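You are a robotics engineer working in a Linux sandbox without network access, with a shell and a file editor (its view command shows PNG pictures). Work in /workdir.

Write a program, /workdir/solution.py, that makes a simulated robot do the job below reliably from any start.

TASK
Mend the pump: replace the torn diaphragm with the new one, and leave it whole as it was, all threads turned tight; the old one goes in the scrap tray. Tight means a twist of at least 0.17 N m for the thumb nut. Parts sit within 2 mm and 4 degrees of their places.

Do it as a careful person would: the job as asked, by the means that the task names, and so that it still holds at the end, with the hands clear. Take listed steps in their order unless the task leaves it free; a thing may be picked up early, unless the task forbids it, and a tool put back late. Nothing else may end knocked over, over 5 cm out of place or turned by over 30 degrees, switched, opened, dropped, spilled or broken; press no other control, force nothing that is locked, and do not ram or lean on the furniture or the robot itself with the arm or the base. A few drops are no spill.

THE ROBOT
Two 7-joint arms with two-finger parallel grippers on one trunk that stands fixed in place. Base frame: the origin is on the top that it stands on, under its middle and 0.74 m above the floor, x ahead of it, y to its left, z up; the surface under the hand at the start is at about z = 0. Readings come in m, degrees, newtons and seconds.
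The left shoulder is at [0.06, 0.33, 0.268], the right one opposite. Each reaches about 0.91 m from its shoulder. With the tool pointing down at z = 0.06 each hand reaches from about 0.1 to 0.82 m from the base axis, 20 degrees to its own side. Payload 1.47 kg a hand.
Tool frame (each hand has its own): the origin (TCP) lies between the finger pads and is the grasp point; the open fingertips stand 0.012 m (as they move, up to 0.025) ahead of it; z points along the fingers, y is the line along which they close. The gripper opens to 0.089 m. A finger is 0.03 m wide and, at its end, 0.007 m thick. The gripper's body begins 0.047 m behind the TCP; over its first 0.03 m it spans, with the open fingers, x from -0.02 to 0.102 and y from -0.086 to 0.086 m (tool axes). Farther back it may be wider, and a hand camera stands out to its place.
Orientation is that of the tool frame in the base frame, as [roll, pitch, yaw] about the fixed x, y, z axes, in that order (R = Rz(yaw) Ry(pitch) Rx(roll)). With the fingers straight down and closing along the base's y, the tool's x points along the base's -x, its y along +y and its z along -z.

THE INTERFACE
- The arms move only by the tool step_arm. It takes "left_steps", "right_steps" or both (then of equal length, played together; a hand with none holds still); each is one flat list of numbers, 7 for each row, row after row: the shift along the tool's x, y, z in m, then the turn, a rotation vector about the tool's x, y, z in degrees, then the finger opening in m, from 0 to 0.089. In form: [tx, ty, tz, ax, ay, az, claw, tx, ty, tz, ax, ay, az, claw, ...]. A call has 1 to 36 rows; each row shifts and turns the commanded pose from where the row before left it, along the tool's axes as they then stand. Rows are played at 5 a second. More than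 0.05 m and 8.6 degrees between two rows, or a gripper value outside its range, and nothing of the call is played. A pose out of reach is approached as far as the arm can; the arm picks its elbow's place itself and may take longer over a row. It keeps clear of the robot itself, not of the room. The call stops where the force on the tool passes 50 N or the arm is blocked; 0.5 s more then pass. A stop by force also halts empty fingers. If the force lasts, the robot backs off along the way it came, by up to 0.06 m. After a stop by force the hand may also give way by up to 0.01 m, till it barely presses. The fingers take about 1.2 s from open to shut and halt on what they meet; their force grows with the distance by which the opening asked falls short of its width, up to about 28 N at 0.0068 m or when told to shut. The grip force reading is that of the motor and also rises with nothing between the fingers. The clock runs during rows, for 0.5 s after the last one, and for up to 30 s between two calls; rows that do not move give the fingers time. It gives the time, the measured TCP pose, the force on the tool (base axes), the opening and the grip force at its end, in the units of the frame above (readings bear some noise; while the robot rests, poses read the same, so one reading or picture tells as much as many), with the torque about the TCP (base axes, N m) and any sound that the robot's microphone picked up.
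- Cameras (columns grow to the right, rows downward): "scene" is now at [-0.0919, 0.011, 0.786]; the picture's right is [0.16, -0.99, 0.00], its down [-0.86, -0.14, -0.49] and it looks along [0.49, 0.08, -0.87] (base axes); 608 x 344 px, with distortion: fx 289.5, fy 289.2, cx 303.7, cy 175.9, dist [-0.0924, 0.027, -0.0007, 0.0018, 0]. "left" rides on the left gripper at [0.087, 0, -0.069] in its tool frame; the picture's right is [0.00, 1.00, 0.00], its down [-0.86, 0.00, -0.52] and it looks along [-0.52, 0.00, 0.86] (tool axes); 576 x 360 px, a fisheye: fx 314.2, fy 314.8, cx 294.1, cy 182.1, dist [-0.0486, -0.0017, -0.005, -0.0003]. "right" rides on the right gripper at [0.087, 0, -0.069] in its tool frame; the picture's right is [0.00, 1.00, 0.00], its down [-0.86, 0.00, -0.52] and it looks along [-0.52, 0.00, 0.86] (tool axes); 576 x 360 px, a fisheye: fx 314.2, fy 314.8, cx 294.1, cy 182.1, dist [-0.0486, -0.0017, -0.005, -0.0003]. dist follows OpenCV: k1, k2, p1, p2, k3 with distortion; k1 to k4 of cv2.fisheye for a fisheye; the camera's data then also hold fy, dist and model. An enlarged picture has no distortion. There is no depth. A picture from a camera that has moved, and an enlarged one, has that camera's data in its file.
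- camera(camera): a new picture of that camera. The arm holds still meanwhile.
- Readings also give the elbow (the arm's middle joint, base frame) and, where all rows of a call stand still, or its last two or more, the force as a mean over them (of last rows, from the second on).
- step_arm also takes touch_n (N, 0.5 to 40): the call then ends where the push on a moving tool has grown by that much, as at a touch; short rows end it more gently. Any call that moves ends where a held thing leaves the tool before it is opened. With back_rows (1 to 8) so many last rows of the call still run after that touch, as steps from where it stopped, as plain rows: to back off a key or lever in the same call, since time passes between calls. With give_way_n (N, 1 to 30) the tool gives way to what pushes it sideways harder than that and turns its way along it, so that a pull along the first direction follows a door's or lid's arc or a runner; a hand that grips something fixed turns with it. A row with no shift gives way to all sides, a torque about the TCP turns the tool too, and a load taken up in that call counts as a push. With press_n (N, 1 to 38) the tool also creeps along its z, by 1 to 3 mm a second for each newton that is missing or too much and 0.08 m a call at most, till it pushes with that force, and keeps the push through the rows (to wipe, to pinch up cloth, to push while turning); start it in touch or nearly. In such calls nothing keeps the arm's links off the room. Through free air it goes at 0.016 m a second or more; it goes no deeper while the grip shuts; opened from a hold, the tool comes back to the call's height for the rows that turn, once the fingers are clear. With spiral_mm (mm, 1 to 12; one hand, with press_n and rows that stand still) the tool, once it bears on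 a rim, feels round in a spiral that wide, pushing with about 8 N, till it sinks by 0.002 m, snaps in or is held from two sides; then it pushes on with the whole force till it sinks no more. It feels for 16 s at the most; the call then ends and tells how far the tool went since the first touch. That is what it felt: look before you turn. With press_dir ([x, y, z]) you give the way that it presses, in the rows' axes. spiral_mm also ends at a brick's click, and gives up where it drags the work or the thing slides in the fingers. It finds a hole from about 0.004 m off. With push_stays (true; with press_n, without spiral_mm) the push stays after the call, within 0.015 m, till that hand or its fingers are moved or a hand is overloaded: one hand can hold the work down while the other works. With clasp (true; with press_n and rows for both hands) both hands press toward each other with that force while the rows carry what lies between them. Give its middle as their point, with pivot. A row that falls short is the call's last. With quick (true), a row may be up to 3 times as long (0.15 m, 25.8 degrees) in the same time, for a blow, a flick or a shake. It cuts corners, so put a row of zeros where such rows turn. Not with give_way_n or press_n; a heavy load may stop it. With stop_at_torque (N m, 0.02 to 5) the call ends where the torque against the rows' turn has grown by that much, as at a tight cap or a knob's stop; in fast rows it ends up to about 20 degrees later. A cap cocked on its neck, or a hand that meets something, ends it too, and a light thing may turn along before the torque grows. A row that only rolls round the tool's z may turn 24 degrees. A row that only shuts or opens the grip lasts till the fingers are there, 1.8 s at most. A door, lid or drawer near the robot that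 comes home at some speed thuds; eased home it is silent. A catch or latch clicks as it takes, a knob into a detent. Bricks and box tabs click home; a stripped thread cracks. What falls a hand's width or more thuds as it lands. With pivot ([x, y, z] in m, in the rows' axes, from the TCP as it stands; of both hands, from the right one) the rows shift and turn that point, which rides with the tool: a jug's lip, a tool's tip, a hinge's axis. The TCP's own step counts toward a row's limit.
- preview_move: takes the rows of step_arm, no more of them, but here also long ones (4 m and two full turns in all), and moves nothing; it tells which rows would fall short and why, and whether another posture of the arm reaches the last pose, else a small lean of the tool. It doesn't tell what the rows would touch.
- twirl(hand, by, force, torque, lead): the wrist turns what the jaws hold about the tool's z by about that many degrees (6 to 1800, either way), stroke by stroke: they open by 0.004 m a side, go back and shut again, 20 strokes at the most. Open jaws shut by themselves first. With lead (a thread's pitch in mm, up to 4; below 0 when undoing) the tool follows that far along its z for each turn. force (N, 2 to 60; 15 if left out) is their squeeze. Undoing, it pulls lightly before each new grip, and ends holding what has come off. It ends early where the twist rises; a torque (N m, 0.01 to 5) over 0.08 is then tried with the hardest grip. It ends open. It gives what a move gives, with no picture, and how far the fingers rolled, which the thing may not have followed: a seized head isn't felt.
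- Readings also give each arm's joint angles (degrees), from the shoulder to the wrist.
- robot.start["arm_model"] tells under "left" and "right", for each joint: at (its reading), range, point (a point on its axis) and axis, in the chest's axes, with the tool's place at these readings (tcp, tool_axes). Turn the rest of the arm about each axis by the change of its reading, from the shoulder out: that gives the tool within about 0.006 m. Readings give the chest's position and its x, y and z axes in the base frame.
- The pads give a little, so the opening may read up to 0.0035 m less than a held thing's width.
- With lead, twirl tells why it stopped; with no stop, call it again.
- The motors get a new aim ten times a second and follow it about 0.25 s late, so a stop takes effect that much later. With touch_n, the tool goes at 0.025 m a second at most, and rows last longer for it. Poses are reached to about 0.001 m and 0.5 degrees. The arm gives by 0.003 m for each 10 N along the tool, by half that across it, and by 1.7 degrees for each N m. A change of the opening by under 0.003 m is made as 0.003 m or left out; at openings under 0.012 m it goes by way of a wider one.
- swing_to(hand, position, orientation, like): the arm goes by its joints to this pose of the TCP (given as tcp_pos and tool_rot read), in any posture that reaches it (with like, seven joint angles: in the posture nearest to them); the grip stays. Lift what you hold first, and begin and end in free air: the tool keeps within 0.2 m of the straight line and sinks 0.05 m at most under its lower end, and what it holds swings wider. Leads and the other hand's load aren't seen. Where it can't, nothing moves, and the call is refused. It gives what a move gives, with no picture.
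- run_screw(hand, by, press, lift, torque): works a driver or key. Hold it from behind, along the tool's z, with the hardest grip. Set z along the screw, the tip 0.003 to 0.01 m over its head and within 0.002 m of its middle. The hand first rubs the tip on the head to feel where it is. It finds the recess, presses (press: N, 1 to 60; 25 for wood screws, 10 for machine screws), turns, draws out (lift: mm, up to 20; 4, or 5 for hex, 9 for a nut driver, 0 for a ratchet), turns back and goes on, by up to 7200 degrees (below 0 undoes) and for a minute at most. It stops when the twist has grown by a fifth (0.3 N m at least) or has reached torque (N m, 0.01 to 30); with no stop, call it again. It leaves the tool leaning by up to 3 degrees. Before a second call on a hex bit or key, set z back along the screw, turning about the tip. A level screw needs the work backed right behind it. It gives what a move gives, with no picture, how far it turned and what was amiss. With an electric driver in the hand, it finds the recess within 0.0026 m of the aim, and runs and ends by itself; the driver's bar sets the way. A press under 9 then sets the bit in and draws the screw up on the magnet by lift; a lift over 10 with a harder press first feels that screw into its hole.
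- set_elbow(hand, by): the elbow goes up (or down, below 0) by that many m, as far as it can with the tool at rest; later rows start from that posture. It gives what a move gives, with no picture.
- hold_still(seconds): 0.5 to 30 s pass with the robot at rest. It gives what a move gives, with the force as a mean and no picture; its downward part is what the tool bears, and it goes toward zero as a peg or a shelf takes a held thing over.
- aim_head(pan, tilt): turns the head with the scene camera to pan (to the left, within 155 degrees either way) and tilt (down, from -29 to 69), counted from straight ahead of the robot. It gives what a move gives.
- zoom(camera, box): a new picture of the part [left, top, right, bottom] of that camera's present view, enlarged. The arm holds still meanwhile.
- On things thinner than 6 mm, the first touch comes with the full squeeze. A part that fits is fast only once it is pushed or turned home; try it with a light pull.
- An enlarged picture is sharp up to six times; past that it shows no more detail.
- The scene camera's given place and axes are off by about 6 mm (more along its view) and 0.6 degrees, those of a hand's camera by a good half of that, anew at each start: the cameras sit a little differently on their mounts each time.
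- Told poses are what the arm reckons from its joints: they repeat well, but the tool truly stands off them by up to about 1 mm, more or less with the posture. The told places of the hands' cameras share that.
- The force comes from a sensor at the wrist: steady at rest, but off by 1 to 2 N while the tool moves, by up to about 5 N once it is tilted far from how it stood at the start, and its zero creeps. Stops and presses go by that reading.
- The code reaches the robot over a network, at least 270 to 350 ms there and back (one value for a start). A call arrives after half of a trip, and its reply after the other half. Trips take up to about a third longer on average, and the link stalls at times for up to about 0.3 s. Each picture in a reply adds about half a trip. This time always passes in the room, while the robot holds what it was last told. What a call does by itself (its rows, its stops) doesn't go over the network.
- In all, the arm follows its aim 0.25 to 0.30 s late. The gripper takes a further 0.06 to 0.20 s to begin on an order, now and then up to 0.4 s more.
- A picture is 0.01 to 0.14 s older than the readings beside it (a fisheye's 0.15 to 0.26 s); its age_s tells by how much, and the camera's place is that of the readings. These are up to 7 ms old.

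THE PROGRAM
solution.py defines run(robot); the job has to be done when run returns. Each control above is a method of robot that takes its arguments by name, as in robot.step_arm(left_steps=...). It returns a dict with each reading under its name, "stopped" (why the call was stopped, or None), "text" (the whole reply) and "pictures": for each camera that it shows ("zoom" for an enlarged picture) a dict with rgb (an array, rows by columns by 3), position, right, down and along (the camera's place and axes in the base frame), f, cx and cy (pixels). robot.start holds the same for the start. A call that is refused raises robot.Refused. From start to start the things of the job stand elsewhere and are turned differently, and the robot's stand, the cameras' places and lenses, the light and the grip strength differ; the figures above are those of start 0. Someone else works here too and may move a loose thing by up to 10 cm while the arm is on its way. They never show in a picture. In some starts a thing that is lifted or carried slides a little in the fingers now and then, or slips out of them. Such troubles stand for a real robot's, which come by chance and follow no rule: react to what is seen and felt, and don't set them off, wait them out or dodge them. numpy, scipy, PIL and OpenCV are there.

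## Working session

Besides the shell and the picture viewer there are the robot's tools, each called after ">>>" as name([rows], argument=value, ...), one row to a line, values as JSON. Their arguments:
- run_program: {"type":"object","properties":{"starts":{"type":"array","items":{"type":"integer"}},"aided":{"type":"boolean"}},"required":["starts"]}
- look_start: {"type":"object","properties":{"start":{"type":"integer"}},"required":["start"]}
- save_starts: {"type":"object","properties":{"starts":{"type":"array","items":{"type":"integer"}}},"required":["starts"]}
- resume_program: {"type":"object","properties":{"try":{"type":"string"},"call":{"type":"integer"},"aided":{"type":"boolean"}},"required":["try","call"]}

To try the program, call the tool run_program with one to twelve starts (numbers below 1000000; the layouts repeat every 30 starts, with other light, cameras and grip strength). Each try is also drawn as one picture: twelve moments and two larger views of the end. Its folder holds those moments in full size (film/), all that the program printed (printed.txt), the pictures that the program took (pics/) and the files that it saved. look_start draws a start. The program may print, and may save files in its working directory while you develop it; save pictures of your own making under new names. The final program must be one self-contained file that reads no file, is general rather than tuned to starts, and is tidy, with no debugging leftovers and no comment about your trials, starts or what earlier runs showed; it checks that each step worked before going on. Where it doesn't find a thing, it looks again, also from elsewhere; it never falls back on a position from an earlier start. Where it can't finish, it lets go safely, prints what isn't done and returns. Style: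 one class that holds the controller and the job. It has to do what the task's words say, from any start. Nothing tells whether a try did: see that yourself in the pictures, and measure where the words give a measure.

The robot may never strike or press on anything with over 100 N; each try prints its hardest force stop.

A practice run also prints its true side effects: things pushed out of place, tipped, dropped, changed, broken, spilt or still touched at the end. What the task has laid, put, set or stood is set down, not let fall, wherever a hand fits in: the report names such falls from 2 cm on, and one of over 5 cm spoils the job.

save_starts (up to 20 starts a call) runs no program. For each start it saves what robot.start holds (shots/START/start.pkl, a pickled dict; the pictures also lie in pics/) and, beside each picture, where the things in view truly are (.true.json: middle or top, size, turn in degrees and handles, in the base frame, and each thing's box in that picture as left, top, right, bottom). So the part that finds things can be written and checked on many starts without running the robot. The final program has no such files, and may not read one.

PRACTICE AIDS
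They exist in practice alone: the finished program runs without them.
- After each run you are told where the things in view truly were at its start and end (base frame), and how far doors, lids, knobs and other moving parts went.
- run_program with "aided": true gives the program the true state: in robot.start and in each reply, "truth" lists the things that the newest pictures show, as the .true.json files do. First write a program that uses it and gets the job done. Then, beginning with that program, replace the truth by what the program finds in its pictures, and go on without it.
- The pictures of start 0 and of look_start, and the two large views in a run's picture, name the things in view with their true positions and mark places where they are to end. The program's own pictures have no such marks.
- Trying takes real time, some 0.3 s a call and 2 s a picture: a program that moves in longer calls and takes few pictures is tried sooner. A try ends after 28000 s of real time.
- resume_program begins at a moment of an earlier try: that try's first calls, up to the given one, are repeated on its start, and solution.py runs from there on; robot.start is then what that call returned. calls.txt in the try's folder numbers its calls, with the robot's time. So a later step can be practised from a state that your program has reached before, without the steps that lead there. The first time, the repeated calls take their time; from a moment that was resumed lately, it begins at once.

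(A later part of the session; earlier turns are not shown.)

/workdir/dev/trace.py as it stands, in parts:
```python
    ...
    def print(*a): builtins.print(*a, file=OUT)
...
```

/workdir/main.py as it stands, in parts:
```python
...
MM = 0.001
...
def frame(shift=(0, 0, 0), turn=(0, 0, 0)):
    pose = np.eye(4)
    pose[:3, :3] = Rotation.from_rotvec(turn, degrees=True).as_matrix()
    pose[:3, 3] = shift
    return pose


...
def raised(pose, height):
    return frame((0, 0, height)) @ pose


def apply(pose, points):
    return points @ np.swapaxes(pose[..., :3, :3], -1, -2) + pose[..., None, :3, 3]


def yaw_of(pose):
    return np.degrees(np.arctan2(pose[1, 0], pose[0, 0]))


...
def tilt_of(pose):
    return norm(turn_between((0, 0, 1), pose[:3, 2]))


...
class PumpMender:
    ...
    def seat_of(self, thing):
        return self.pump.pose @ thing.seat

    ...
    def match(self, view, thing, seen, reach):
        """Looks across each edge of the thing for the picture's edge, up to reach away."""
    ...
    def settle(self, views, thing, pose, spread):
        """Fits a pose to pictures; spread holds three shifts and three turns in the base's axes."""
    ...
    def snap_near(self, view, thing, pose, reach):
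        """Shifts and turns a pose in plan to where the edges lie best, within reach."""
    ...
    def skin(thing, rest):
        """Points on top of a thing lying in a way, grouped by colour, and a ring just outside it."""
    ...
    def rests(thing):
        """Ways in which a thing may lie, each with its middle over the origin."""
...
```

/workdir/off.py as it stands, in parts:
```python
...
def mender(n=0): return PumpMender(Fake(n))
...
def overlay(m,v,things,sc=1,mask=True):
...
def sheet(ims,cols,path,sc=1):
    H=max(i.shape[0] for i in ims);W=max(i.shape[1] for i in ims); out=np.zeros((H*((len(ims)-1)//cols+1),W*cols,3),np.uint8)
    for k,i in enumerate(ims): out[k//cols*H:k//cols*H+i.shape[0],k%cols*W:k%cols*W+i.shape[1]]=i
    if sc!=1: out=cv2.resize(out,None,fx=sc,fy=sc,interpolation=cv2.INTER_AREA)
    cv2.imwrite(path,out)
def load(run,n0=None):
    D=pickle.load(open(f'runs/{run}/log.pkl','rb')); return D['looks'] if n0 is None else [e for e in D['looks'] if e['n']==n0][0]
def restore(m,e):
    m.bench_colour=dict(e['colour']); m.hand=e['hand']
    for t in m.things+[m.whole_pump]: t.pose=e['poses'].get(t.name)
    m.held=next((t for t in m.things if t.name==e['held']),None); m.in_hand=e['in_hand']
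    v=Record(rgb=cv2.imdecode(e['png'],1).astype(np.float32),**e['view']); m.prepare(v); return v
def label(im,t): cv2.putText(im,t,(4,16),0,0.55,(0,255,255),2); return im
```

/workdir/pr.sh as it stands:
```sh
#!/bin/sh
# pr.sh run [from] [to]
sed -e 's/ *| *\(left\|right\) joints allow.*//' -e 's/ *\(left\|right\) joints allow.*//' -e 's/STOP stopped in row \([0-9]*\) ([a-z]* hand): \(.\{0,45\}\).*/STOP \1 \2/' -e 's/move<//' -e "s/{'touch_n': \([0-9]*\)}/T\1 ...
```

>>> run_program(starts=[16,17,18,19,20,21,22,23], aided=true)

```text
start 16: the program ran to its end; ended at 555 s after 255 calls; force stops 0; side effects: none; picture: runs/024_start16/film.png
truly, at the start (base frame, m): new diaphragm middle [0.399, 0.211, 0.007], turned 34.0 degrees; valve plate middle [0.298, 0.07, 0.06], turned -90.0 degrees; pump head middle [0.298, 0.07, 0.079], turned -90.0 degrees; thumb nut middle [0.298, 0.099, 0.095], turned -90.0 degrees; thumb nut middle [0.298, 0.041, 0.095], turned -90.0 degrees; scrap tray top [0.368, -0.075, 0.004], turned -90.0 degrees; knurled nut middle [0.318, 0.372, 0.014], turned -90.0 degrees; scrap tray middle [0.368, -0.075, 0.011], turned -90.0 degrees; knurled nut middle [0.258, 0.372, 0.014], turned -90.0 degrees; pump leaflet middle [0.591, -0.007, 0.133], turned -93.0 degrees; small fan middle [0.418, 0.445, 0.008], turned -90.0 degrees; heat sink middle [0.288, 0.443, 0.019], turned -90.0 degrees; processor middle [0.468, 0.569, 0.021], turned -90.0 degrees
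truly, at the end (base frame, m): new diaphragm middle [0.399, 0.211, 0.007], turned 34.0 degrees; valve plate middle [0.346, 0.298, 0.01], turned -90.0 degrees; pump head middle [0.238, -0.098, 0.009], turned -90.0 degrees; pump valve middle [0.346, 0.31, 0.022], turned -90.0 degrees; pump valve middle [0.346, 0.287, 0.022], turned -90.0 degrees; thumb nut middle [0.178, -0.014, 0.008], turned -52.0 degrees; thumb nut middle [0.178, 0.07, 0.008], turned -112.0 degrees; torn diaphragm middle [0.298, 0.07, 0.053], turned -90.0 degrees; scrap tray top [0.368, -0.075, 0.004], turned -90.0 degrees; knurled nut middle [0.318, 0.372, 0.014], turned -90.0 degrees; heat sink middle [0.288, 0.443, 0.019], turned -90.0 degrees; knurled nut middle [0.258, 0.372, 0.014], turned -90.0 degrees; small fan middle [0.418, 0.445, 0.008], turned -90.0 degrees; processor middle [0.468, 0.569, 0.021], turned -90.0 degrees; mainboard test stand middle [0.308, 0.64, 0.021], turned -90.0 degrees; graphics card middle [0.462, 0.673, 0.04], turned -90.0 degrees
CHAOS drop of torn diaphragm in step 5 at call 159
The torn diaphragm has left the fingers.
Stopped: could not take the torn diaphragm. Not done: lay the torn diaphragm in the tray; fit the new diaphragm; fit the valve plate; check the first valve; check the second valve; fit the pump head; screw on the first thumb nut; screw on the second thumb nut

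start 17: the program ran to its end; ended at 577 s after 252 calls; force stops 0; side effects: pump torn on the floor; pump torn was dropped, not set down; picture: runs/024_start17/film.png
truly, at the start (base frame, m): new diaphragm middle [0.1, -0.072, 0.007], turned -80.0 degrees; valve plate middle [0.248, -0.13, 0.06], turned -90.0 degrees; pump head middle [0.248, -0.13, 0.079], turned -90.0 degrees; thumb nut middle [0.248, -0.101, 0.095], turned -90.0 degrees; thumb nut middle [0.248, -0.159, 0.095], turned -90.0 degrees; scrap tray top [0.244, -0.255, 0.004], turned -166.0 degrees; pump leaflet middle [0.529, -0.248, 0.133], turned -101.0 degrees; knurled nut middle [0.268, 0.172, 0.014], turned -90.0 degrees; knurled nut middle [0.208, 0.172, 0.014], turned -90.0 degrees; scrap tray middle [0.244, -0.255, 0.011], turned -166.0 degrees; small fan middle [0.368, 0.245, 0.008], turned -90.0 degrees; heat sink middle [0.238, 0.243, 0.019], turned -90.0 degrees
truly, at the end (base frame, m): new diaphragm middle [0.1, -0.072, 0.007], turned -80.0 degrees; valve plate middle [0.201, 0.085, 0.01], turned 90.0 degrees; pump head middle [0.345, 0.014, 0.009], turned -90.0 degrees; pump valve middle [0.171, -0.148, 0.007], turned 172.0 degrees; pump valve middle [0.202, 0.098, 0.024], turned 120.0 degrees; thumb nut middle [0.176, -0.021, 0.008], turned -82.0 degrees; thumb nut middle [0.248, -0.023, 0.008], turned 53.0 degrees; scrap tray top [0.244, -0.255, 0.004], turned -166.0 degrees; graphics card middle [0.412, 0.473, 0.04], turned -90.0 degrees; processor middle [0.418, 0.369, 0.021], turned -90.0 degrees; mainboard test stand middle [0.258, 0.44, 0.021], turned -90.0 degrees; mainboard leaflet middle [0.572, 0.44, 0.133], turned -90.0 degrees; pump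 leaflet middle [0.529, -0.248, 0.133], turned -101.0 degrees; small fan middle [0.368, 0.245, 0.008], turned -90.0 degrees; heat sink middle [0.238, 0.243, 0.019], turned -90.0 degrees; scrap tray middle [0.244, -0.255, 0.011], turned -166.0 degrees
CHAOS drop of valve plate in step 4 at call 159
The valve plate has left the fingers.
CHAOS drop of torn diaphragm in step 5 at call 200
The torn diaphragm has left the fingers.
Stopped: could not find the torn diaphragm. Not done: lay the torn diaphragm in the tray; fit the new diaphragm; fit the valve plate; check the first valve; check the second valve; fit the pump head; screw on the first thumb nut; screw on the second thumb nut

start 18: the program ran to its end; ended at 986 s after 466 calls; force stops 0; side effects: none; picture: runs/024_start18/film.png
truly, at the start (base frame, m): new diaphragm middle [0.213, -0.161, 0.007], turned 25.0 degrees; valve plate middle [0.248, -0.03, 0.06], turned -90.0 degrees; pump head middle [0.248, -0.03, 0.079], turned -90.0 degrees; thumb nut middle [0.248, -0.001, 0.095], turned -90.0 degrees; thumb nut middle [0.248, -0.059, 0.095], turned -90.0 degrees; scrap tray top [0.164, 0.054, 0.004], turned -120.0 degrees; pump leaflet middle [0.547, 0.02, 0.133], turned -95.0 degrees; knurled nut middle [0.268, 0.272, 0.014], turned -90.0 degrees; scrap tray middle [0.164, 0.054, 0.011], turned -120.0 degrees; knurled nut middle [0.208, 0.272, 0.014], turned -90.0 degrees; small fan middle [0.368, 0.345, 0.008], turned -90.0 degrees; heat sink middle [0.238, 0.343, 0.019], turned -90.0 degrees
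truly, at the end (base frame, m): new diaphragm middle [0.248, -0.03, 0.053], turned 32.0 degrees; valve plate middle [0.248, -0.031, 0.06], turned -89.0 degrees; pump head middle [0.249, -0.031, 0.079], turned -90.0 degrees; thumb nut middle [0.273, 0.162, 0.008], turned -52.0 degrees; thumb nut middle [0.27, -0.108, 0.008], turned -35.0 degrees; torn diaphragm middle [0.166, 0.055, 0.011], turned -60.0 degrees; scrap tray top [0.164, 0.054, 0.004], turned -120.0 degrees; processor middle [0.418, 0.469, 0.021], turned -90.0 degrees; graphics card middle [0.412, 0.573, 0.04], turned -90.0 degrees; small fan middle [0.368, 0.345, 0.008], turned -90.0 degrees; heat sink middle [0.238, 0.343, 0.019], turned -90.0 degrees; mainboard test stand middle [0.258, 0.54, 0.021], turned -90.0 degrees; knurled nut middle [0.268, 0.272, 0.014], turned -90.0 degrees; mainboard leaflet middle [0.572, 0.54, 0.133], turned -90.0 degrees; knurled nut middle [0.208, 0.272, 0.014], turned -90.0 degrees
CHAOS drop of pump head in step 3 at call 134
The pump head has left the fingers.
CHAOS drop of new diaphragm in step 6 at call 263
The new diaphragm has left the fingers.
CHAOS drop of first thumb nut in step 11 at call 391
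The first thumb nut has left the fingers.
Stopped: could not take the first thumb nut. Not done: screw on the first thumb nut; screw on the second thumb nut

start 19: the program ran to its end; ended at 577 s after 256 calls; force stops 0; side effects: none; picture: runs/024_start19/film.png
truly, at the start (base frame, m): new diaphragm middle [0.076, 0.121, 0.007], turned -94.0 degrees; valve plate middle [0.248, 0.02, 0.06], turned -90.0 degrees; pump head middle [0.248, 0.02, 0.079], turned -90.0 degrees; thumb nut middle [0.248, 0.049, 0.095], turned -90.0 degrees; thumb nut middle [0.248, -0.009, 0.095], turned -90.0 degrees; scrap tray top [0.318, -0.125, 0.004], turned -90.0 degrees; pump leaflet middle [0.487, 0.029, 0.133], turned -90.0 degrees; scrap tray middle [0.318, -0.125, 0.011], turned -90.0 degrees; knurled nut middle [0.268, 0.322, 0.014], turned -90.0 degrees; knurled nut middle [0.208, 0.322, 0.014], turned -90.0 degrees; small fan middle [0.368, 0.395, 0.008], turned -90.0 degrees; heat sink middle [0.238, 0.393, 0.019], turned -90.0 degrees
truly, at the end (base frame, m): new diaphragm middle [0.076, 0.121, 0.007], turned -94.0 degrees; valve plate middle [0.248, 0.02, 0.06], turned -90.0 degrees; pump head middle [0.269, 0.052, 0.097], turned -84.0 degrees; pump valve middle [0.248, 0.032, 0.072], turned -90.0 degrees; pump valve middle [0.248, 0.009, 0.072], turned -90.0 degrees; thumb nut middle [0.248, 0.129, 0.008], turned 60.0 degrees; thumb nut middle [0.211, -0.088, 0.008], turned -81.0 degrees; scrap tray top [0.318, -0.125, 0.004], turned -90.0 degrees; small fan middle [0.368, 0.395, 0.008], turned -90.0 degrees; heat sink middle [0.238, 0.393, 0.019], turned -90.0 degrees; knurled nut middle [0.268, 0.322, 0.014], turned -90.0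 degrees; processor middle [0.418, 0.519, 0.021], turned -90.0 degrees; knurled nut middle [0.208, 0.322, 0.014], turned -90.0 degrees; graphics card middle [0.412, 0.623, 0.04], turned -90.0 degrees; mainboard test stand middle [0.258, 0.59, 0.021], turned -90.0 degrees; mainboard leaflet middle [0.571, 0.59, 0.133], turned -90.0 degrees
CHAOS drop of second thumb nut in step 2 at call 123
The second thumb nut has left the fingers.
CHAOS drop of pump head in step 3 at call 204
The pump head has left the fingers.
Stopped: could not take the pump head. Not done: take off the pump head; take off the valve plate; lay the torn diaphragm in the tray; fit the new diaphragm; fit the valve plate; check the first valve; check the second valve; fit the pump head; screw on the first thumb nut; screw on the second thumb nut

start 20: the program ran to its end; ended at 670 s after 301 calls; force stops 0; side effects: none; picture: runs/024_start20/film.png
truly, at the start (base frame, m): new diaphragm middle [0.268, 0.155, 0.007], turned 166.0 degrees; valve plate middle [0.298, -0.08, 0.06], turned -90.0 degrees; pump head middle [0.298, -0.08, 0.079], turned -90.0 degrees; thumb nut middle [0.298, -0.051, 0.095], turned -90.0 degrees; thumb nut middle [0.298, -0.109, 0.095], turned -90.0 degrees; scrap tray top [0.229, -0.177, 0.004], turned -56.0 degrees; pump leaflet middle [0.569, -0.094, 0.133], turned -96.0 degrees; knurled nut middle [0.318, 0.222, 0.014], turned -90.0 degrees; small fan middle [0.418, 0.295, 0.008], turned -90.0 degrees; knurled nut middle [0.258, 0.222, 0.014], turned -90.0 degrees; heat sink middle [0.288, 0.293, 0.019], turned -90.0 degrees; processor middle [0.468, 0.419, 0.021], turned -90.0 degrees; scrap tray middle [0.229, -0.177, 0.011],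 turned -56.0 degrees
truly, at the end (base frame, m): new diaphragm middle [0.268, 0.155, 0.007], turned 166.0 degrees; valve plate middle [0.325, -0.162, 0.012], turned -86.0 degrees; pump head middle [0.19, 0.041, 0.009], turned -120.0 degrees; pump valve middle [0.445, -0.064, 0.007], turned 73.0 degrees; pump valve middle [0.301, -0.35, 0.008], turned 93.0 degrees; thumb nut middle [0.298, 0.028, 0.008], turned 111.0 degrees; thumb nut middle [0.179, -0.055, 0.008], turned 52.0 degrees; torn diaphragm middle [0.298, -0.08, 0.053], turned -90.0 degrees; scrap tray top [0.229, -0.177, 0.004], turned -56.0 degrees; mainboard test stand middle [0.308, 0.49, 0.021], turned -90.0 degrees; graphics card middle [0.462, 0.523, 0.04], turned -90.0 degrees; processor middle [0.468, 0.419, 0.021], turned -90.0 degrees; heat sink middle [0.288, 0.293, 0.019], turned -90.0 degrees; small fan middle [0.418, 0.295, 0.008], turned -90.0 degrees; knurled nut middle [0.318, 0.222, 0.014], turned -90.0 degrees; knurled nut middle [0.258, 0.222, 0.014], turned -90.0 degrees
CHAOS drop of first thumb nut in step 1 at call 78
The first thumb nut has left the fingers.
CHAOS drop of valve plate in step 4 at call 266
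The valve plate has left the fingers.
Stopped: could not take the valve plate. Not done: take off the valve plate; lay the torn diaphragm in the tray; fit the new diaphragm; fit the valve plate; check the first valve; check the second valve; fit the pump head; screw on the first thumb nut; screw on the second thumb nut

start 21: the program ran to its end; ended at 874 s after 429 calls; force stops 0; side effects: none; picture: runs/024_start21/film.png
truly, at the start (base frame, m): new diaphragm middle [0.189, -0.156, 0.007], turned 13.0 degrees; valve plate middle [0.248, 0.02, 0.06], turned -90.0 degrees; pump head middle [0.248, 0.02, 0.079], turned -90.0 degrees; thumb nut middle [0.248, 0.049, 0.095], turned -90.0 degrees; thumb nut middle [0.248, -0.009, 0.095], turned -90.0 degrees; scrap tray top [0.306, 0.189, 0.004], turned -58.0 degrees; pump leaflet middle [0.527, -0.069, 0.133], turned -101.0 degrees; scrap tray middle [0.306, 0.189, 0.011], turned -58.0 degrees; knurled nut middle [0.268, 0.322, 0.014], turned -90.0 degrees; small fan middle [0.368, 0.395, 0.008], turned -90.0 degrees; knurled nut middle [0.208, 0.322, 0.014], turned -90.0 degrees; heat sink middle [0.238, 0.393, 0.019], turned -90.0 degrees; processor middle [0.418, 0.519, 0.021], turned -90.0 degrees
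truly, at the end (base frame, m): new diaphragm middle [0.248, 0.02, 0.053], turned 5.0 degrees; valve plate middle [0.248, 0.02, 0.06], turned -90.0 degrees; pump head middle [0.2, 0.14, 0.009], turned -91.0 degrees; pump valve middle [0.411, -0.066, 0.008], turned -71.0 degrees; pump valve middle [0.247, 0.01, 0.074], turned -136.0 degrees; thumb nut middle [0.285, -0.136, 0.008], turned 105.0 degrees; thumb nut middle [0.236, -0.088, 0.008], turned -38.0 degrees; torn diaphragm middle [0.305, 0.186, 0.011], turned 94.0 degrees; scrap tray top [0.306, 0.189, 0.004], turned -58.0 degrees; small fan middle [0.368, 0.395, 0.008], turned -90.0 degrees; heat sink middle [0.238, 0.393, 0.019], turned -90.0 degrees; knurled nut middle [0.268, 0.322, 0.014], turned -90.0 degrees; processor middle [0.418, 0.519, 0.021], turned -90.0 degrees; knurled nut middle [0.208, 0.322, 0.014], turned -90.0 degrees; graphics card middle [0.412, 0.623, 0.04], turned -90.0 degrees; mainboard test stand middle [0.258, 0.59, 0.021], turned -90.0 degrees
CHAOS drop of second thumb nut in step 2 at call 122
The second thumb nut has left the fingers.
CHAOS drop of pump head in step 3 at call 167
The pump head has left the fingers.
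CHAOS drop of torn diaphragm in step 5 at call 233
The torn diaphragm has left the fingers.
CHAOS drop of new diaphragm in step 6 at call 291
The new diaphragm has left the fingers.
CHAOS drop of valve plate in step 7 at call 344
The valve plate has left the fingers.
Stopped: could not find the first valve. Not done: check the first valve; check the second valve; fit the pump head; screw on the first thumb nut; screw on the second thumb nut

start 22: the program ran to its end; ended at 885 s after 420 calls; force stops 0; side effects: none; picture: runs/024_start22/film.png
truly, at the start (base frame, m): new diaphragm middle [0.198, 0.207, 0.007], turned -1.0 degrees; valve plate middle [0.298, -0.03, 0.06], turned -90.0 degrees; pump head middle [0.298, -0.03, 0.079], turned -90.0 degrees; thumb nut middle [0.298, -0.001, 0.095], turned -90.0 degrees; thumb nut middle [0.298, -0.059, 0.095], turned -90.0 degrees; scrap tray top [0.368, -0.175, 0.004], turned -90.0 degrees; pump leaflet middle [0.597, -0.107, 0.133], turned -84.0 degrees; scrap tray middle [0.368, -0.175, 0.011], turned -90.0 degrees; knurled nut middle [0.318, 0.272, 0.014], turned -90.0 degrees; knurled nut middle [0.258, 0.272, 0.014], turned -90.0 degrees; heat sink middle [0.288, 0.343, 0.019], turned -90.0 degrees; small fan middle [0.418, 0.345, 0.008], turned -90.0 degrees
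truly, at the end (base frame, m): 
CHAOS drop of second thumb nut in step 2 at call 123
The second thumb nut has left the fingers.
CHAOS drop of pump head in step 3 at call 167
The pump head has left the fingers.
CHAOS drop of valve plate in step 7 at call 313
The valve plate has left the fingers.
CHAOS drop of first valve in step 8 at call 383
The first valve has left the fingers.
Stopped: could not take the first valve. Not done: check the first valve; check the second valve; fit the pump head; screw on the first thumb nut; screw on the second thumb nut

start 23: the program ran to its end; ended at 1018 s after 509 calls; force stops 0; side effects: none; picture: runs/024_start23/film.png
truly, at the start (base frame, m): new diaphragm middle [0.197, 0.109, 0.007], turned 52.0 degrees; valve plate middle [0.298, -0.03, 0.06], turned -90.0 degrees; pump head middle [0.298, -0.03, 0.079], turned -90.0 degrees; thumb nut middle [0.298, -0.001, 0.095], turned -90.0 degrees; thumb nut middle [0.298, -0.059, 0.095], turned -90.0 degrees; scrap tray top [0.351, 0.167, 0.004], turned 174.0 degrees; pump leaflet middle [0.581, -0.122, 0.133], turned -99.0 degrees; knurled nut middle [0.318, 0.272, 0.014], turned -90.0 degrees; scrap tray middle [0.351, 0.167, 0.011], turned 174.0 degrees; knurled nut middle [0.258, 0.272, 0.014], turned -90.0 degrees; heat sink middle [0.288, 0.343, 0.019], turned -90.0 degrees; small fan middle [0.418, 0.345, 0.008], turned -90.0 degrees; processor middle [0.468, 0.469, 0.021], turned -90.0 degrees
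truly, at the end (base frame, m): new diaphragm middle [0.297, -0.03, 0.053], turned 52.0 degrees; valve plate middle [0.297, -0.03, 0.06], turned -90.0 degrees; pump head middle [0.297, -0.198, 0.009], turned -90.0 degrees; pump valve middle [0.297, -0.018, 0.073], turned -73.0 degrees; pump valve middle [0.298, -0.041, 0.072], turned -90.0 degrees; thumb nut middle [0.286, 0.078, 0.008], turned 112.0 degrees; thumb nut middle [0.203, -0.042, 0.008], turned -99.0 degrees; torn diaphragm middle [0.35, 0.164, 0.011], turned 97.0 degrees; scrap tray top [0.351, 0.167, 0.004], turned 174.0 degrees; heat sink middle [0.288, 0.343, 0.019], turned -90.0 degrees; processor middle [0.468, 0.469, 0.021], turned -90.0 degrees; small fan middle [0.418, 0.345, 0.008], turned -90.0 degrees; mainboard test stand middle [0.308, 0.54, 0.021], turned -90.0 degrees; knurled nut middle [0.318, 0.272, 0.014], turned -90.0 degrees; graphics card middle [0.462, 0.573, 0.04], turned -90.0 degrees; knurled nut middle [0.258, 0.272, 0.014], turned -90.0 degrees
CHAOS drop of second thumb nut in step 2 at call 122
The second thumb nut has left the fingers.
CHAOS drop of torn diaphragm in step 5 at call 247
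The torn diaphragm has left the fingers.
Stopped: could not put the pump head in its place. Not done: fit the pump head; screw on the first thumb nut; screw on the second thumb nut
```

```bash
cd /workdir; cat > pq.sh <<'EOF'
#!/bin/sh
# brief trace
W=${W:-200} ./pr.sh $1 $2 $3 | grep -v "checkpoint" | sed -e 's/ F\[[^]]*\] Tz[-0-9.]*//' | awk '/travel<(examine|rest|search)/ && !/STOP/ {next} {print}'
EOF
chmod +x pq.sh; ./pq.sh 024_start16 155 200; echo; ./pq.sh 024_start18 388 425;
```

```text
155  349.3 l reach_down<take_from_pump<take (296.6 71.2 77.3 y-89.4 t0.1) g31.4/0 w-43 T5  
156  351.1 l jaws<grasp<take_from_pump (296.7 71.2 77.5 y-89.4 t0.1) g15.9/27 w-43   
      hold in_hand (0.4 -0.2 31.5 y-89.7 t179.9) c=1.00 [0.0s]
### CHAOS drop of torn diaphragm in step 5 at call 159
159  356.7 l lift<draw_off<take_from_pump (297.3 70.9 138.0 y-89.4 t0.4) g0.0/23 w-44 T10 STOP CHAOS 
### The torn diaphragm has left the fingers.
160  358.4 l jaws<let_go<still_held (297.3 70.9 138.0 y-89.4 t0.4) g31.8/0 w-44   
161  359.4 l jaws<let_go<take (297.3 70.9 138.0 y-89.4 t0.4) g31.8/0 w-44   
164 look search<take<bring torn_diap(298 70 53 y-90 t0)
168 look examine<search<take thumb_nut(178 -14 8 y-52 t0) thumb_nut(178 70 8 y-112 t0)
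171 look examine<search<take thumb_nut(178 -14 8 y-52 t0) thumb_nut(178 70 8 y-112 t0)
174 look examine<search<take thumb_nut(178 -14 8 y-52 t0) thumb_nut(178 70 8 y-112 t0)
177 look examine<search<take thumb_nut(178 -14 8 y-52 t0) thumb_nut(178 70 8 y-112 t0)
      recognise torn diaphragm views 4 near [215.  18.   7.] False  [1.7s]
181 look search<take<bring new_diaph(399 211 7 y34 t0) valve_pla(346 298 10 y-90 t0) pump_head(238 -98 9 y-90 t0) pump_valv(346 310 22 y-90 t0) pump_valv(346 287 22 y-90 t0) thumb_nut(178 -14 8 y-52 t
185 look search<take<bring new_diaph(399 211 7 y34 t0) valve_pla(346 298 10 y-90 t0) pump_head(238 -98 9 y-90 t0) pump_valv(346 310 22 y-90 t0) pump_valv(346 287 22 y-90 t0) thumb_nut(178 -14 8 y-52 t
189 look examine<search<take 
192 look examine<search<take 
      recognise torn diaphragm views 2 near [389. 108.  11.] False  [2.0s]
195 look examine<search<take 
198 look examine<search<take 

388  814.5 l travel<carry_over<start_thread (283.7 -139.9 151.0 y-100.6 t0.3) g23.2/27 w-16   
### CHAOS drop of first thumb nut in step 11 at call 391
391  819.1 l travel<carry_over<start_thread (270.2 -109.0 150.9 y-100.5 t0.1) g0.0/20 w-18  STOP CHAOS 
### The first thumb nut has left the fingers.
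392  821.0 l jaws<let_go<still_held (270.2 -109.0 150.9 y-100.5 t0.1) g40.0/0 w-18   
395 look search<take<bring new_diaph(248 -30 53 y32 t0) valve_pla(248 -31 60 y-89 t0) pump_head(249 -31 79 y-90 t0) thumb_nut(270 -108 8 y-35 t0)
399 look examine<search<take thumb_nut(270 -108 8 y-35 t0)
402 look examine<search<take thumb_nut(270 -108 8 y-35 t0)
405 look examine<search<take thumb_nut(270 -108 8 y-35 t0)
408 look examine<search<take thumb_nut(270 -108 8 y-35 t0)
      recognise first thumb nut views 4 near [ 272. -108.    8.] False  [5.8s]
412 look search<take<bring new_diaph(248 -30 53 y32 t0) valve_pla(248 -31 60 y-89 t0) pump_head(249 -31 79 y-90 t0) thumb_nut(273 162 8 y-52 t0) thumb_nut(270 -108 8 y-35 t0) torn_diap(166 55 11 y-60 
416 look examine<search<take thumb_nut(273 162 8 y-52 t0)
419 look examine<search<take thumb_nut(273 162 8 y-52 t0)
422 look examine<search<take thumb_nut(273 162 8 y-52 t0)
425 look examine<search<take thumb_nut(273 162 8 y-52 t0)
      recognise first thumb nut views 4 near [272. 159.  23.] False  [5.6s]
```

```bash
cd /workdir && cat > rec.py <<'EOF'
from off import *
import re,sys
KIND={'torn diaphragm':'torn diaphragm','new diaphragm':'new diaphragm','valve plate':'valve plate','pump head':'pump head','first thumb nut':'thumb nut','second thumb nut':'thumb nut','first valve':'pump valve','second valve':'pump valve','scrap tray':'scrap tray'}
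def cases(runs):
    for run in runs:
        L=load(run); last=0; D={e['n']:e for e in L}; ns=[]
        for l in open(f'runs/{run}/trace.txt'):
            g=re.match(r'\s*(\d+) look examine',l)
            if g: ns.append(int(g[1]))
            g=re.match(r'\s*recognise (.*) views (\d+) near .*?\] (\w+)',l)
            if g:
                es=[D[n] for n in ns[-int(g[2]):]]; near=es[0]['args'][0]
                tr=[t for e in es for t in e['truth'] if t['name']==KIND[g[1]] and norm(np.array(t['centre'][:2])-near[:2])<0.05]
                tr.sort(key=lambda t:norm(np.array(t['centre'][:2])-near[:2]))
                yield Record(run=run,name=g[1],es=es,near=near,truth=tr[0] if tr else None,was=g[3],n=es[-1]['n'])
def setup(m,c):
    views=[restore(m,e) for e in c.es]; return views,next(t for t in m.things if t.name==c.name)
def ts(t): return 'none' if t is None else '(%d %d %d y%d t%d)'%(*np.rint(np.array(t['centre'])*1e3),t['yaw'],t['tilt'])
def ps(t,p): return '(%.0f %.0f %.0f y%.0f t%.0f)'%(*apply(p,t.middle)[0]*1e3,yaw_of(p),tilt_of(p))
def runs(*pre): return [r[5:] for p in pre for r in sorted(glob.glob(f'runs/{p}*'))]
if __name__=='__main__':
    for c in cases(runs('024')): print(c.run,c.n,c.name,len(c.es),(c.near*1e3).round(),ts(c.truth),c.was)
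EOF
python rec.py
```

```text
024_start16 177 torn diaphragm 4 [215.  18.   7.] none False
024_start16 192 torn diaphragm 2 [389. 108.  11.] none False
024_start16 204 torn diaphragm 4 [305. 183.   7.] none False
024_start16 216 torn diaphragm 4 [359. 105.  11.] none False
024_start16 238 torn diaphragm 3 [317. 402.   7.] none True
024_start17 177 valve plate 4 [ 251. -117.   60.] (247 -130 60 y-90 t0) True
024_start17 217 torn diaphragm 4 [ 212. -198.    7.] none False
024_start17 245 torn diaphragm 4 [ 170. -150.    7.] none False
024_start18 145 pump head 2 [353.  81.   9.] (352 79 9 y-15 t180) True
024_start18 184 pump head 2 [362. 117.   9.] (356 114 9 y-120 t0) False
024_start18 196 pump head 2 [377. 135.   9.] (356 114 9 y-120 t0) True
024_start18 280 new diaphragm 4 [ 212. -162.    7.] (212 -153 7 y26 t0) False
024_start18 301 new diaphragm 4 [ 191. -153.    7.] (212 -153 7 y26 t0) True
024_start18 408 first thumb nut 4 [ 272. -108.    8.] (270 -108 8 y-35 t0) False
024_start18 425 first thumb nut 4 [272. 159.  23.] (273 162 8 y-52 t0) False
024_start18 437 first thumb nut 4 [158.  99.  12.] none False
024_start18 448 first thumb nut 2 [170.   3.  12.] none True
024_start19 134 second thumb nut 2 [278. 138.   8.] (279 137 8 y107 t180) True
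024_start19 176 second thumb nut 4 [248. 126.   8.] (248 128 8 y69 t0) True
024_start19 215 pump head 2 [293. -21.  13.] none False
024_start19 238 pump head 2 [287.  60.  13.] (269 52 97 y-84 t90) True
024_start20 95 first thumb nut 4 [ 272. -207.   28.] none False
024_start20 106 first thumb nut 2 [ 296. -318.    8.] (299 -328 8 y-81 t180) True
024_start20 138 first thumb nut 4 [155. -63.   8.] none True
024_start20 180 first thumb nut 4 [299.  27.   8.] (298 29 8 y-112 t0) True
024_start20 283 valve plate 4 [ 320. -165.   10.] (325 -162 12 y-86 t4) True
024_start21 139 second thumb nut 4 [254.  27.  96.] (253 27 96 y118 t0) True
024_start21 181 pump head 3 [263.  63.  13.] (248 19 79 y-90 t0) False
024_start21 198 pump head 4 [251.  15.  89.] (248 19 79 y-90 t0) True
024_start21 250 torn diaphragm 4 [251. 123.   7.] (251 122 7 y-140 t0) True
024_start21 308 new diaphragm 4 [ 194. -144.    7.] (192 -151 7 y6 t0) True
024_start21 356 valve plate 2 [ 359. -126.   10.] (361 -127 10 y-5 t0) True
024_start21 399 first valve 4 [248.  12.  88.] (247 10 74 y-136 t44) False
024_start21 414 first valve 2 [215.   6.  12.] (247 10 74 y-136 t44) False
024_start22 140 second thumb nut 4 [299.  75.   8.] (298 78 8 y31 t0) True
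024_start22 184 pump head 4 [209.  63.   9.] (206 75 9 y-77 t180) True
024_start22 225 pump head 2 [395. 111.   9.] (394 114 9 y-90 t0) True
024_start22 330 valve plate 3 [ 230. -168.   10.] (237 -167 10 y-119 t0) True
024_start22 373 first valve 4 [ 305. -117.    8.] (304 -115 7 y-164 t90) True
024_start22 402 first valve 4 [ 308. -132.    8.] none True
024_start23 136 second thumb nut 3 [296. -81.  11.] (300 -42 96 y-129 t180) False
024_start23 153 second thumb nut 4 [299. -42.  96.] (300 -42 96 y-129 t180) True
024_start23 195 second thumb nut 4 [287.  78.   8.] (287 78 8 y113 t0) True
024_start23 258 torn diaphragm 2 [377. -84.  11.] (392 -98 9 y107 t7) True
024_start23 282 torn diaphragm 2 [176.  30.   7.] (178 29 7 y107 t0) True
```

```bash
cd /workdir && cat > rec2.py <<'EOF'
from rec import *
def cands(m,views,thing,near,radius=0.035):
    self=m
    relief = cv2.morphologyEx(self.relief(thing, clutter=False), cv2.MORPH_OPEN, np.ones((4, 4)))
    guesses = [guess for rest in self.rests(thing) for guess in self.guesses(views, thing, near, radius, rest, relief)[:2]]
    guesses.sort(key=lambda guess: -guess.likeness)
    poses = [self.snap_near(views[0], thing, guess.pose, guess.reach) for guess in guesses[:14]]
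    gs=[(g.pose,g.likeness) for g in guesses[:14]]
    if thing.handles and norm(self.seat_of(thing)[:2, 3] - near[:2]) < radius:
        poses += [raised(self.seat_of(thing), rise) for rise in (0, 3 * MM, 6 * MM)]; gs+=[(p,0) for p in poses[-3:]]
    out=[]
    for pose,g in zip(poses,gs):
        for _ in range(2): pose, agreements = self.settle(views, thing, pose, (4 * MM,) * 3 + (8,) * 3)
        middle = apply(pose, thing.middle)
        likeness = self.likeness(views, self.skin(thing, frame(-middle[0] * (1, 1, 0)) @ pose), pose)
        score = likeness + 4 * (agreements - 0.2).sum() / len(thing.edges) / len(views)
        out.append((score,likeness,agreements.mean(),pose,g,apply(pose, thing.edges)[:, 2].min()))
    return sorted(out,key=lambda e:-e[0])
m=mender(); ims=[]
want=sys.argv[1:]
for c in cases(runs('024')):
    if f'{c.run[9:]}:{c.n}' not in want: continue
    views,thing=setup(m,c); o=cands(m,views,thing,c.near)
    print(c.run,c.n,c.name,ts(c.truth),c.was)
    for s,l,a,p,g,lo in o[:4]: print('    s%.2f l%.2f a%.2f %s low %.1f from %s %.2f'%(s,l,a,ps(thing,p),lo*1e3,ps(thing,g[0]),g[1]))
    for v in (views+views)[:4]: ims.append(label(overlay(m,v,[(thing,o[0][3])] if o else []),f'{c.run[9:]}:{c.n}'))
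sheet(ims,4,'pics/a.png',0.8)
EOF
python rec2.py 18:184 18:280 18:408 18:425 21:181
```

```text
024_start18 184 pump head (356 114 9 y-120 t0) False
    s1.43 l0.96 a0.43 (358 114 7 y-29 t3) low -3.6 from (356 117 18 y-22 t20) 0.81
    s1.40 l0.96 a0.41 (358 114 8 y150 t3) low -3.2 from (356 111 9 y150 t0) 0.89
    s1.16 l0.80 a0.34 (358 114 8 y-30 t177) low -3.3 from (356 117 9 y-30 t180) 0.80
    s1.09 l0.85 a0.32 (357 115 13 y149 t15) low -6.7 from (356 117 21 y150 t20) 0.84
024_start18 280 new diaphragm (212 -153 7 y26 t0) False
    s1.73 l0.92 a0.48 (212 -153 4 y0 t1) low -3.2 from (212 -154 7 y0 t0) 0.88
    s0.78 l0.77 a0.20 (214 -152 10 y-99 t8) low 0.5 from (212 -154 14 y-100 t20) 0.73
    s0.75 l0.68 a0.23 (215 -151 2 y177 t173) low -5.7 from (212 -154 7 y180 t180) 0.57
    s0.64 l0.64 a0.20 (214 -153 2 y139 t159) low -7.9 from (212 -157 9 y140 t160) 0.57
024_start18 408 first thumb nut (270 -108 8 y-35 t0) False
    s1.19 l0.63 a0.49 (270 -108 5 y-140 t1) low -2.9 from (269 -108 9 y-140 t20) 0.60
    s1.17 l0.63 a0.48 (269 -108 5 y0 t1) low -3.0 from (269 -106 8 y0 t0) 0.61
    s0.88 l0.65 a0.28 (270 -108 10 y180 t178) low 1.7 from (270 -108 8 y180 t180) 0.67
    s0.67 l0.64 a0.22 (269 -108 7 y-20 t35) low -2.7 from (269 -105 10 y-20 t44) 0.59
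024_start18 425 first thumb nut (273 162 8 y-52 t0) False
    s0.29 l0.48 a0.13 (268 165 20 y-179 t165) low 9.2 from (267 165 23 y180 t180) 0.46
    s0.27 l0.34 a0.17 (274 169 23 y-81 t11) low 14.5 from (272 170 24 y-80 t20) 0.40
    s0.26 l0.35 a0.16 (268 164 26 y-18 t91) low 13.9 from (267 165 27 y160 t90) 0.35
    s0.25 l0.33 a0.16 (274 168 22 y-0 t11) low 12.9 from (272 168 23 y0 t0) 0.38
024_start21 181 pump head (248 19 79 y-90 t0) False
    s0.62 l0.52 a0.27 (251 25 87 y180 t2) low 76.7 from (257 29 89 y172 t0) 0.57
    s0.46 l0.51 a0.16 (253 26 90 y-171 t18) low 71.3 from (257 29 91 y-165 t20) 0.58
    s0.37 l0.47 a0.14 (248 33 92 y1 t17) low 71.9 from (257 29 91 y7 t20) 0.57
    s0.33 l0.45 a0.11 (264 30 96 y-161 t44) low 69.4 from (257 29 95 y-165 t44) 0.50
```

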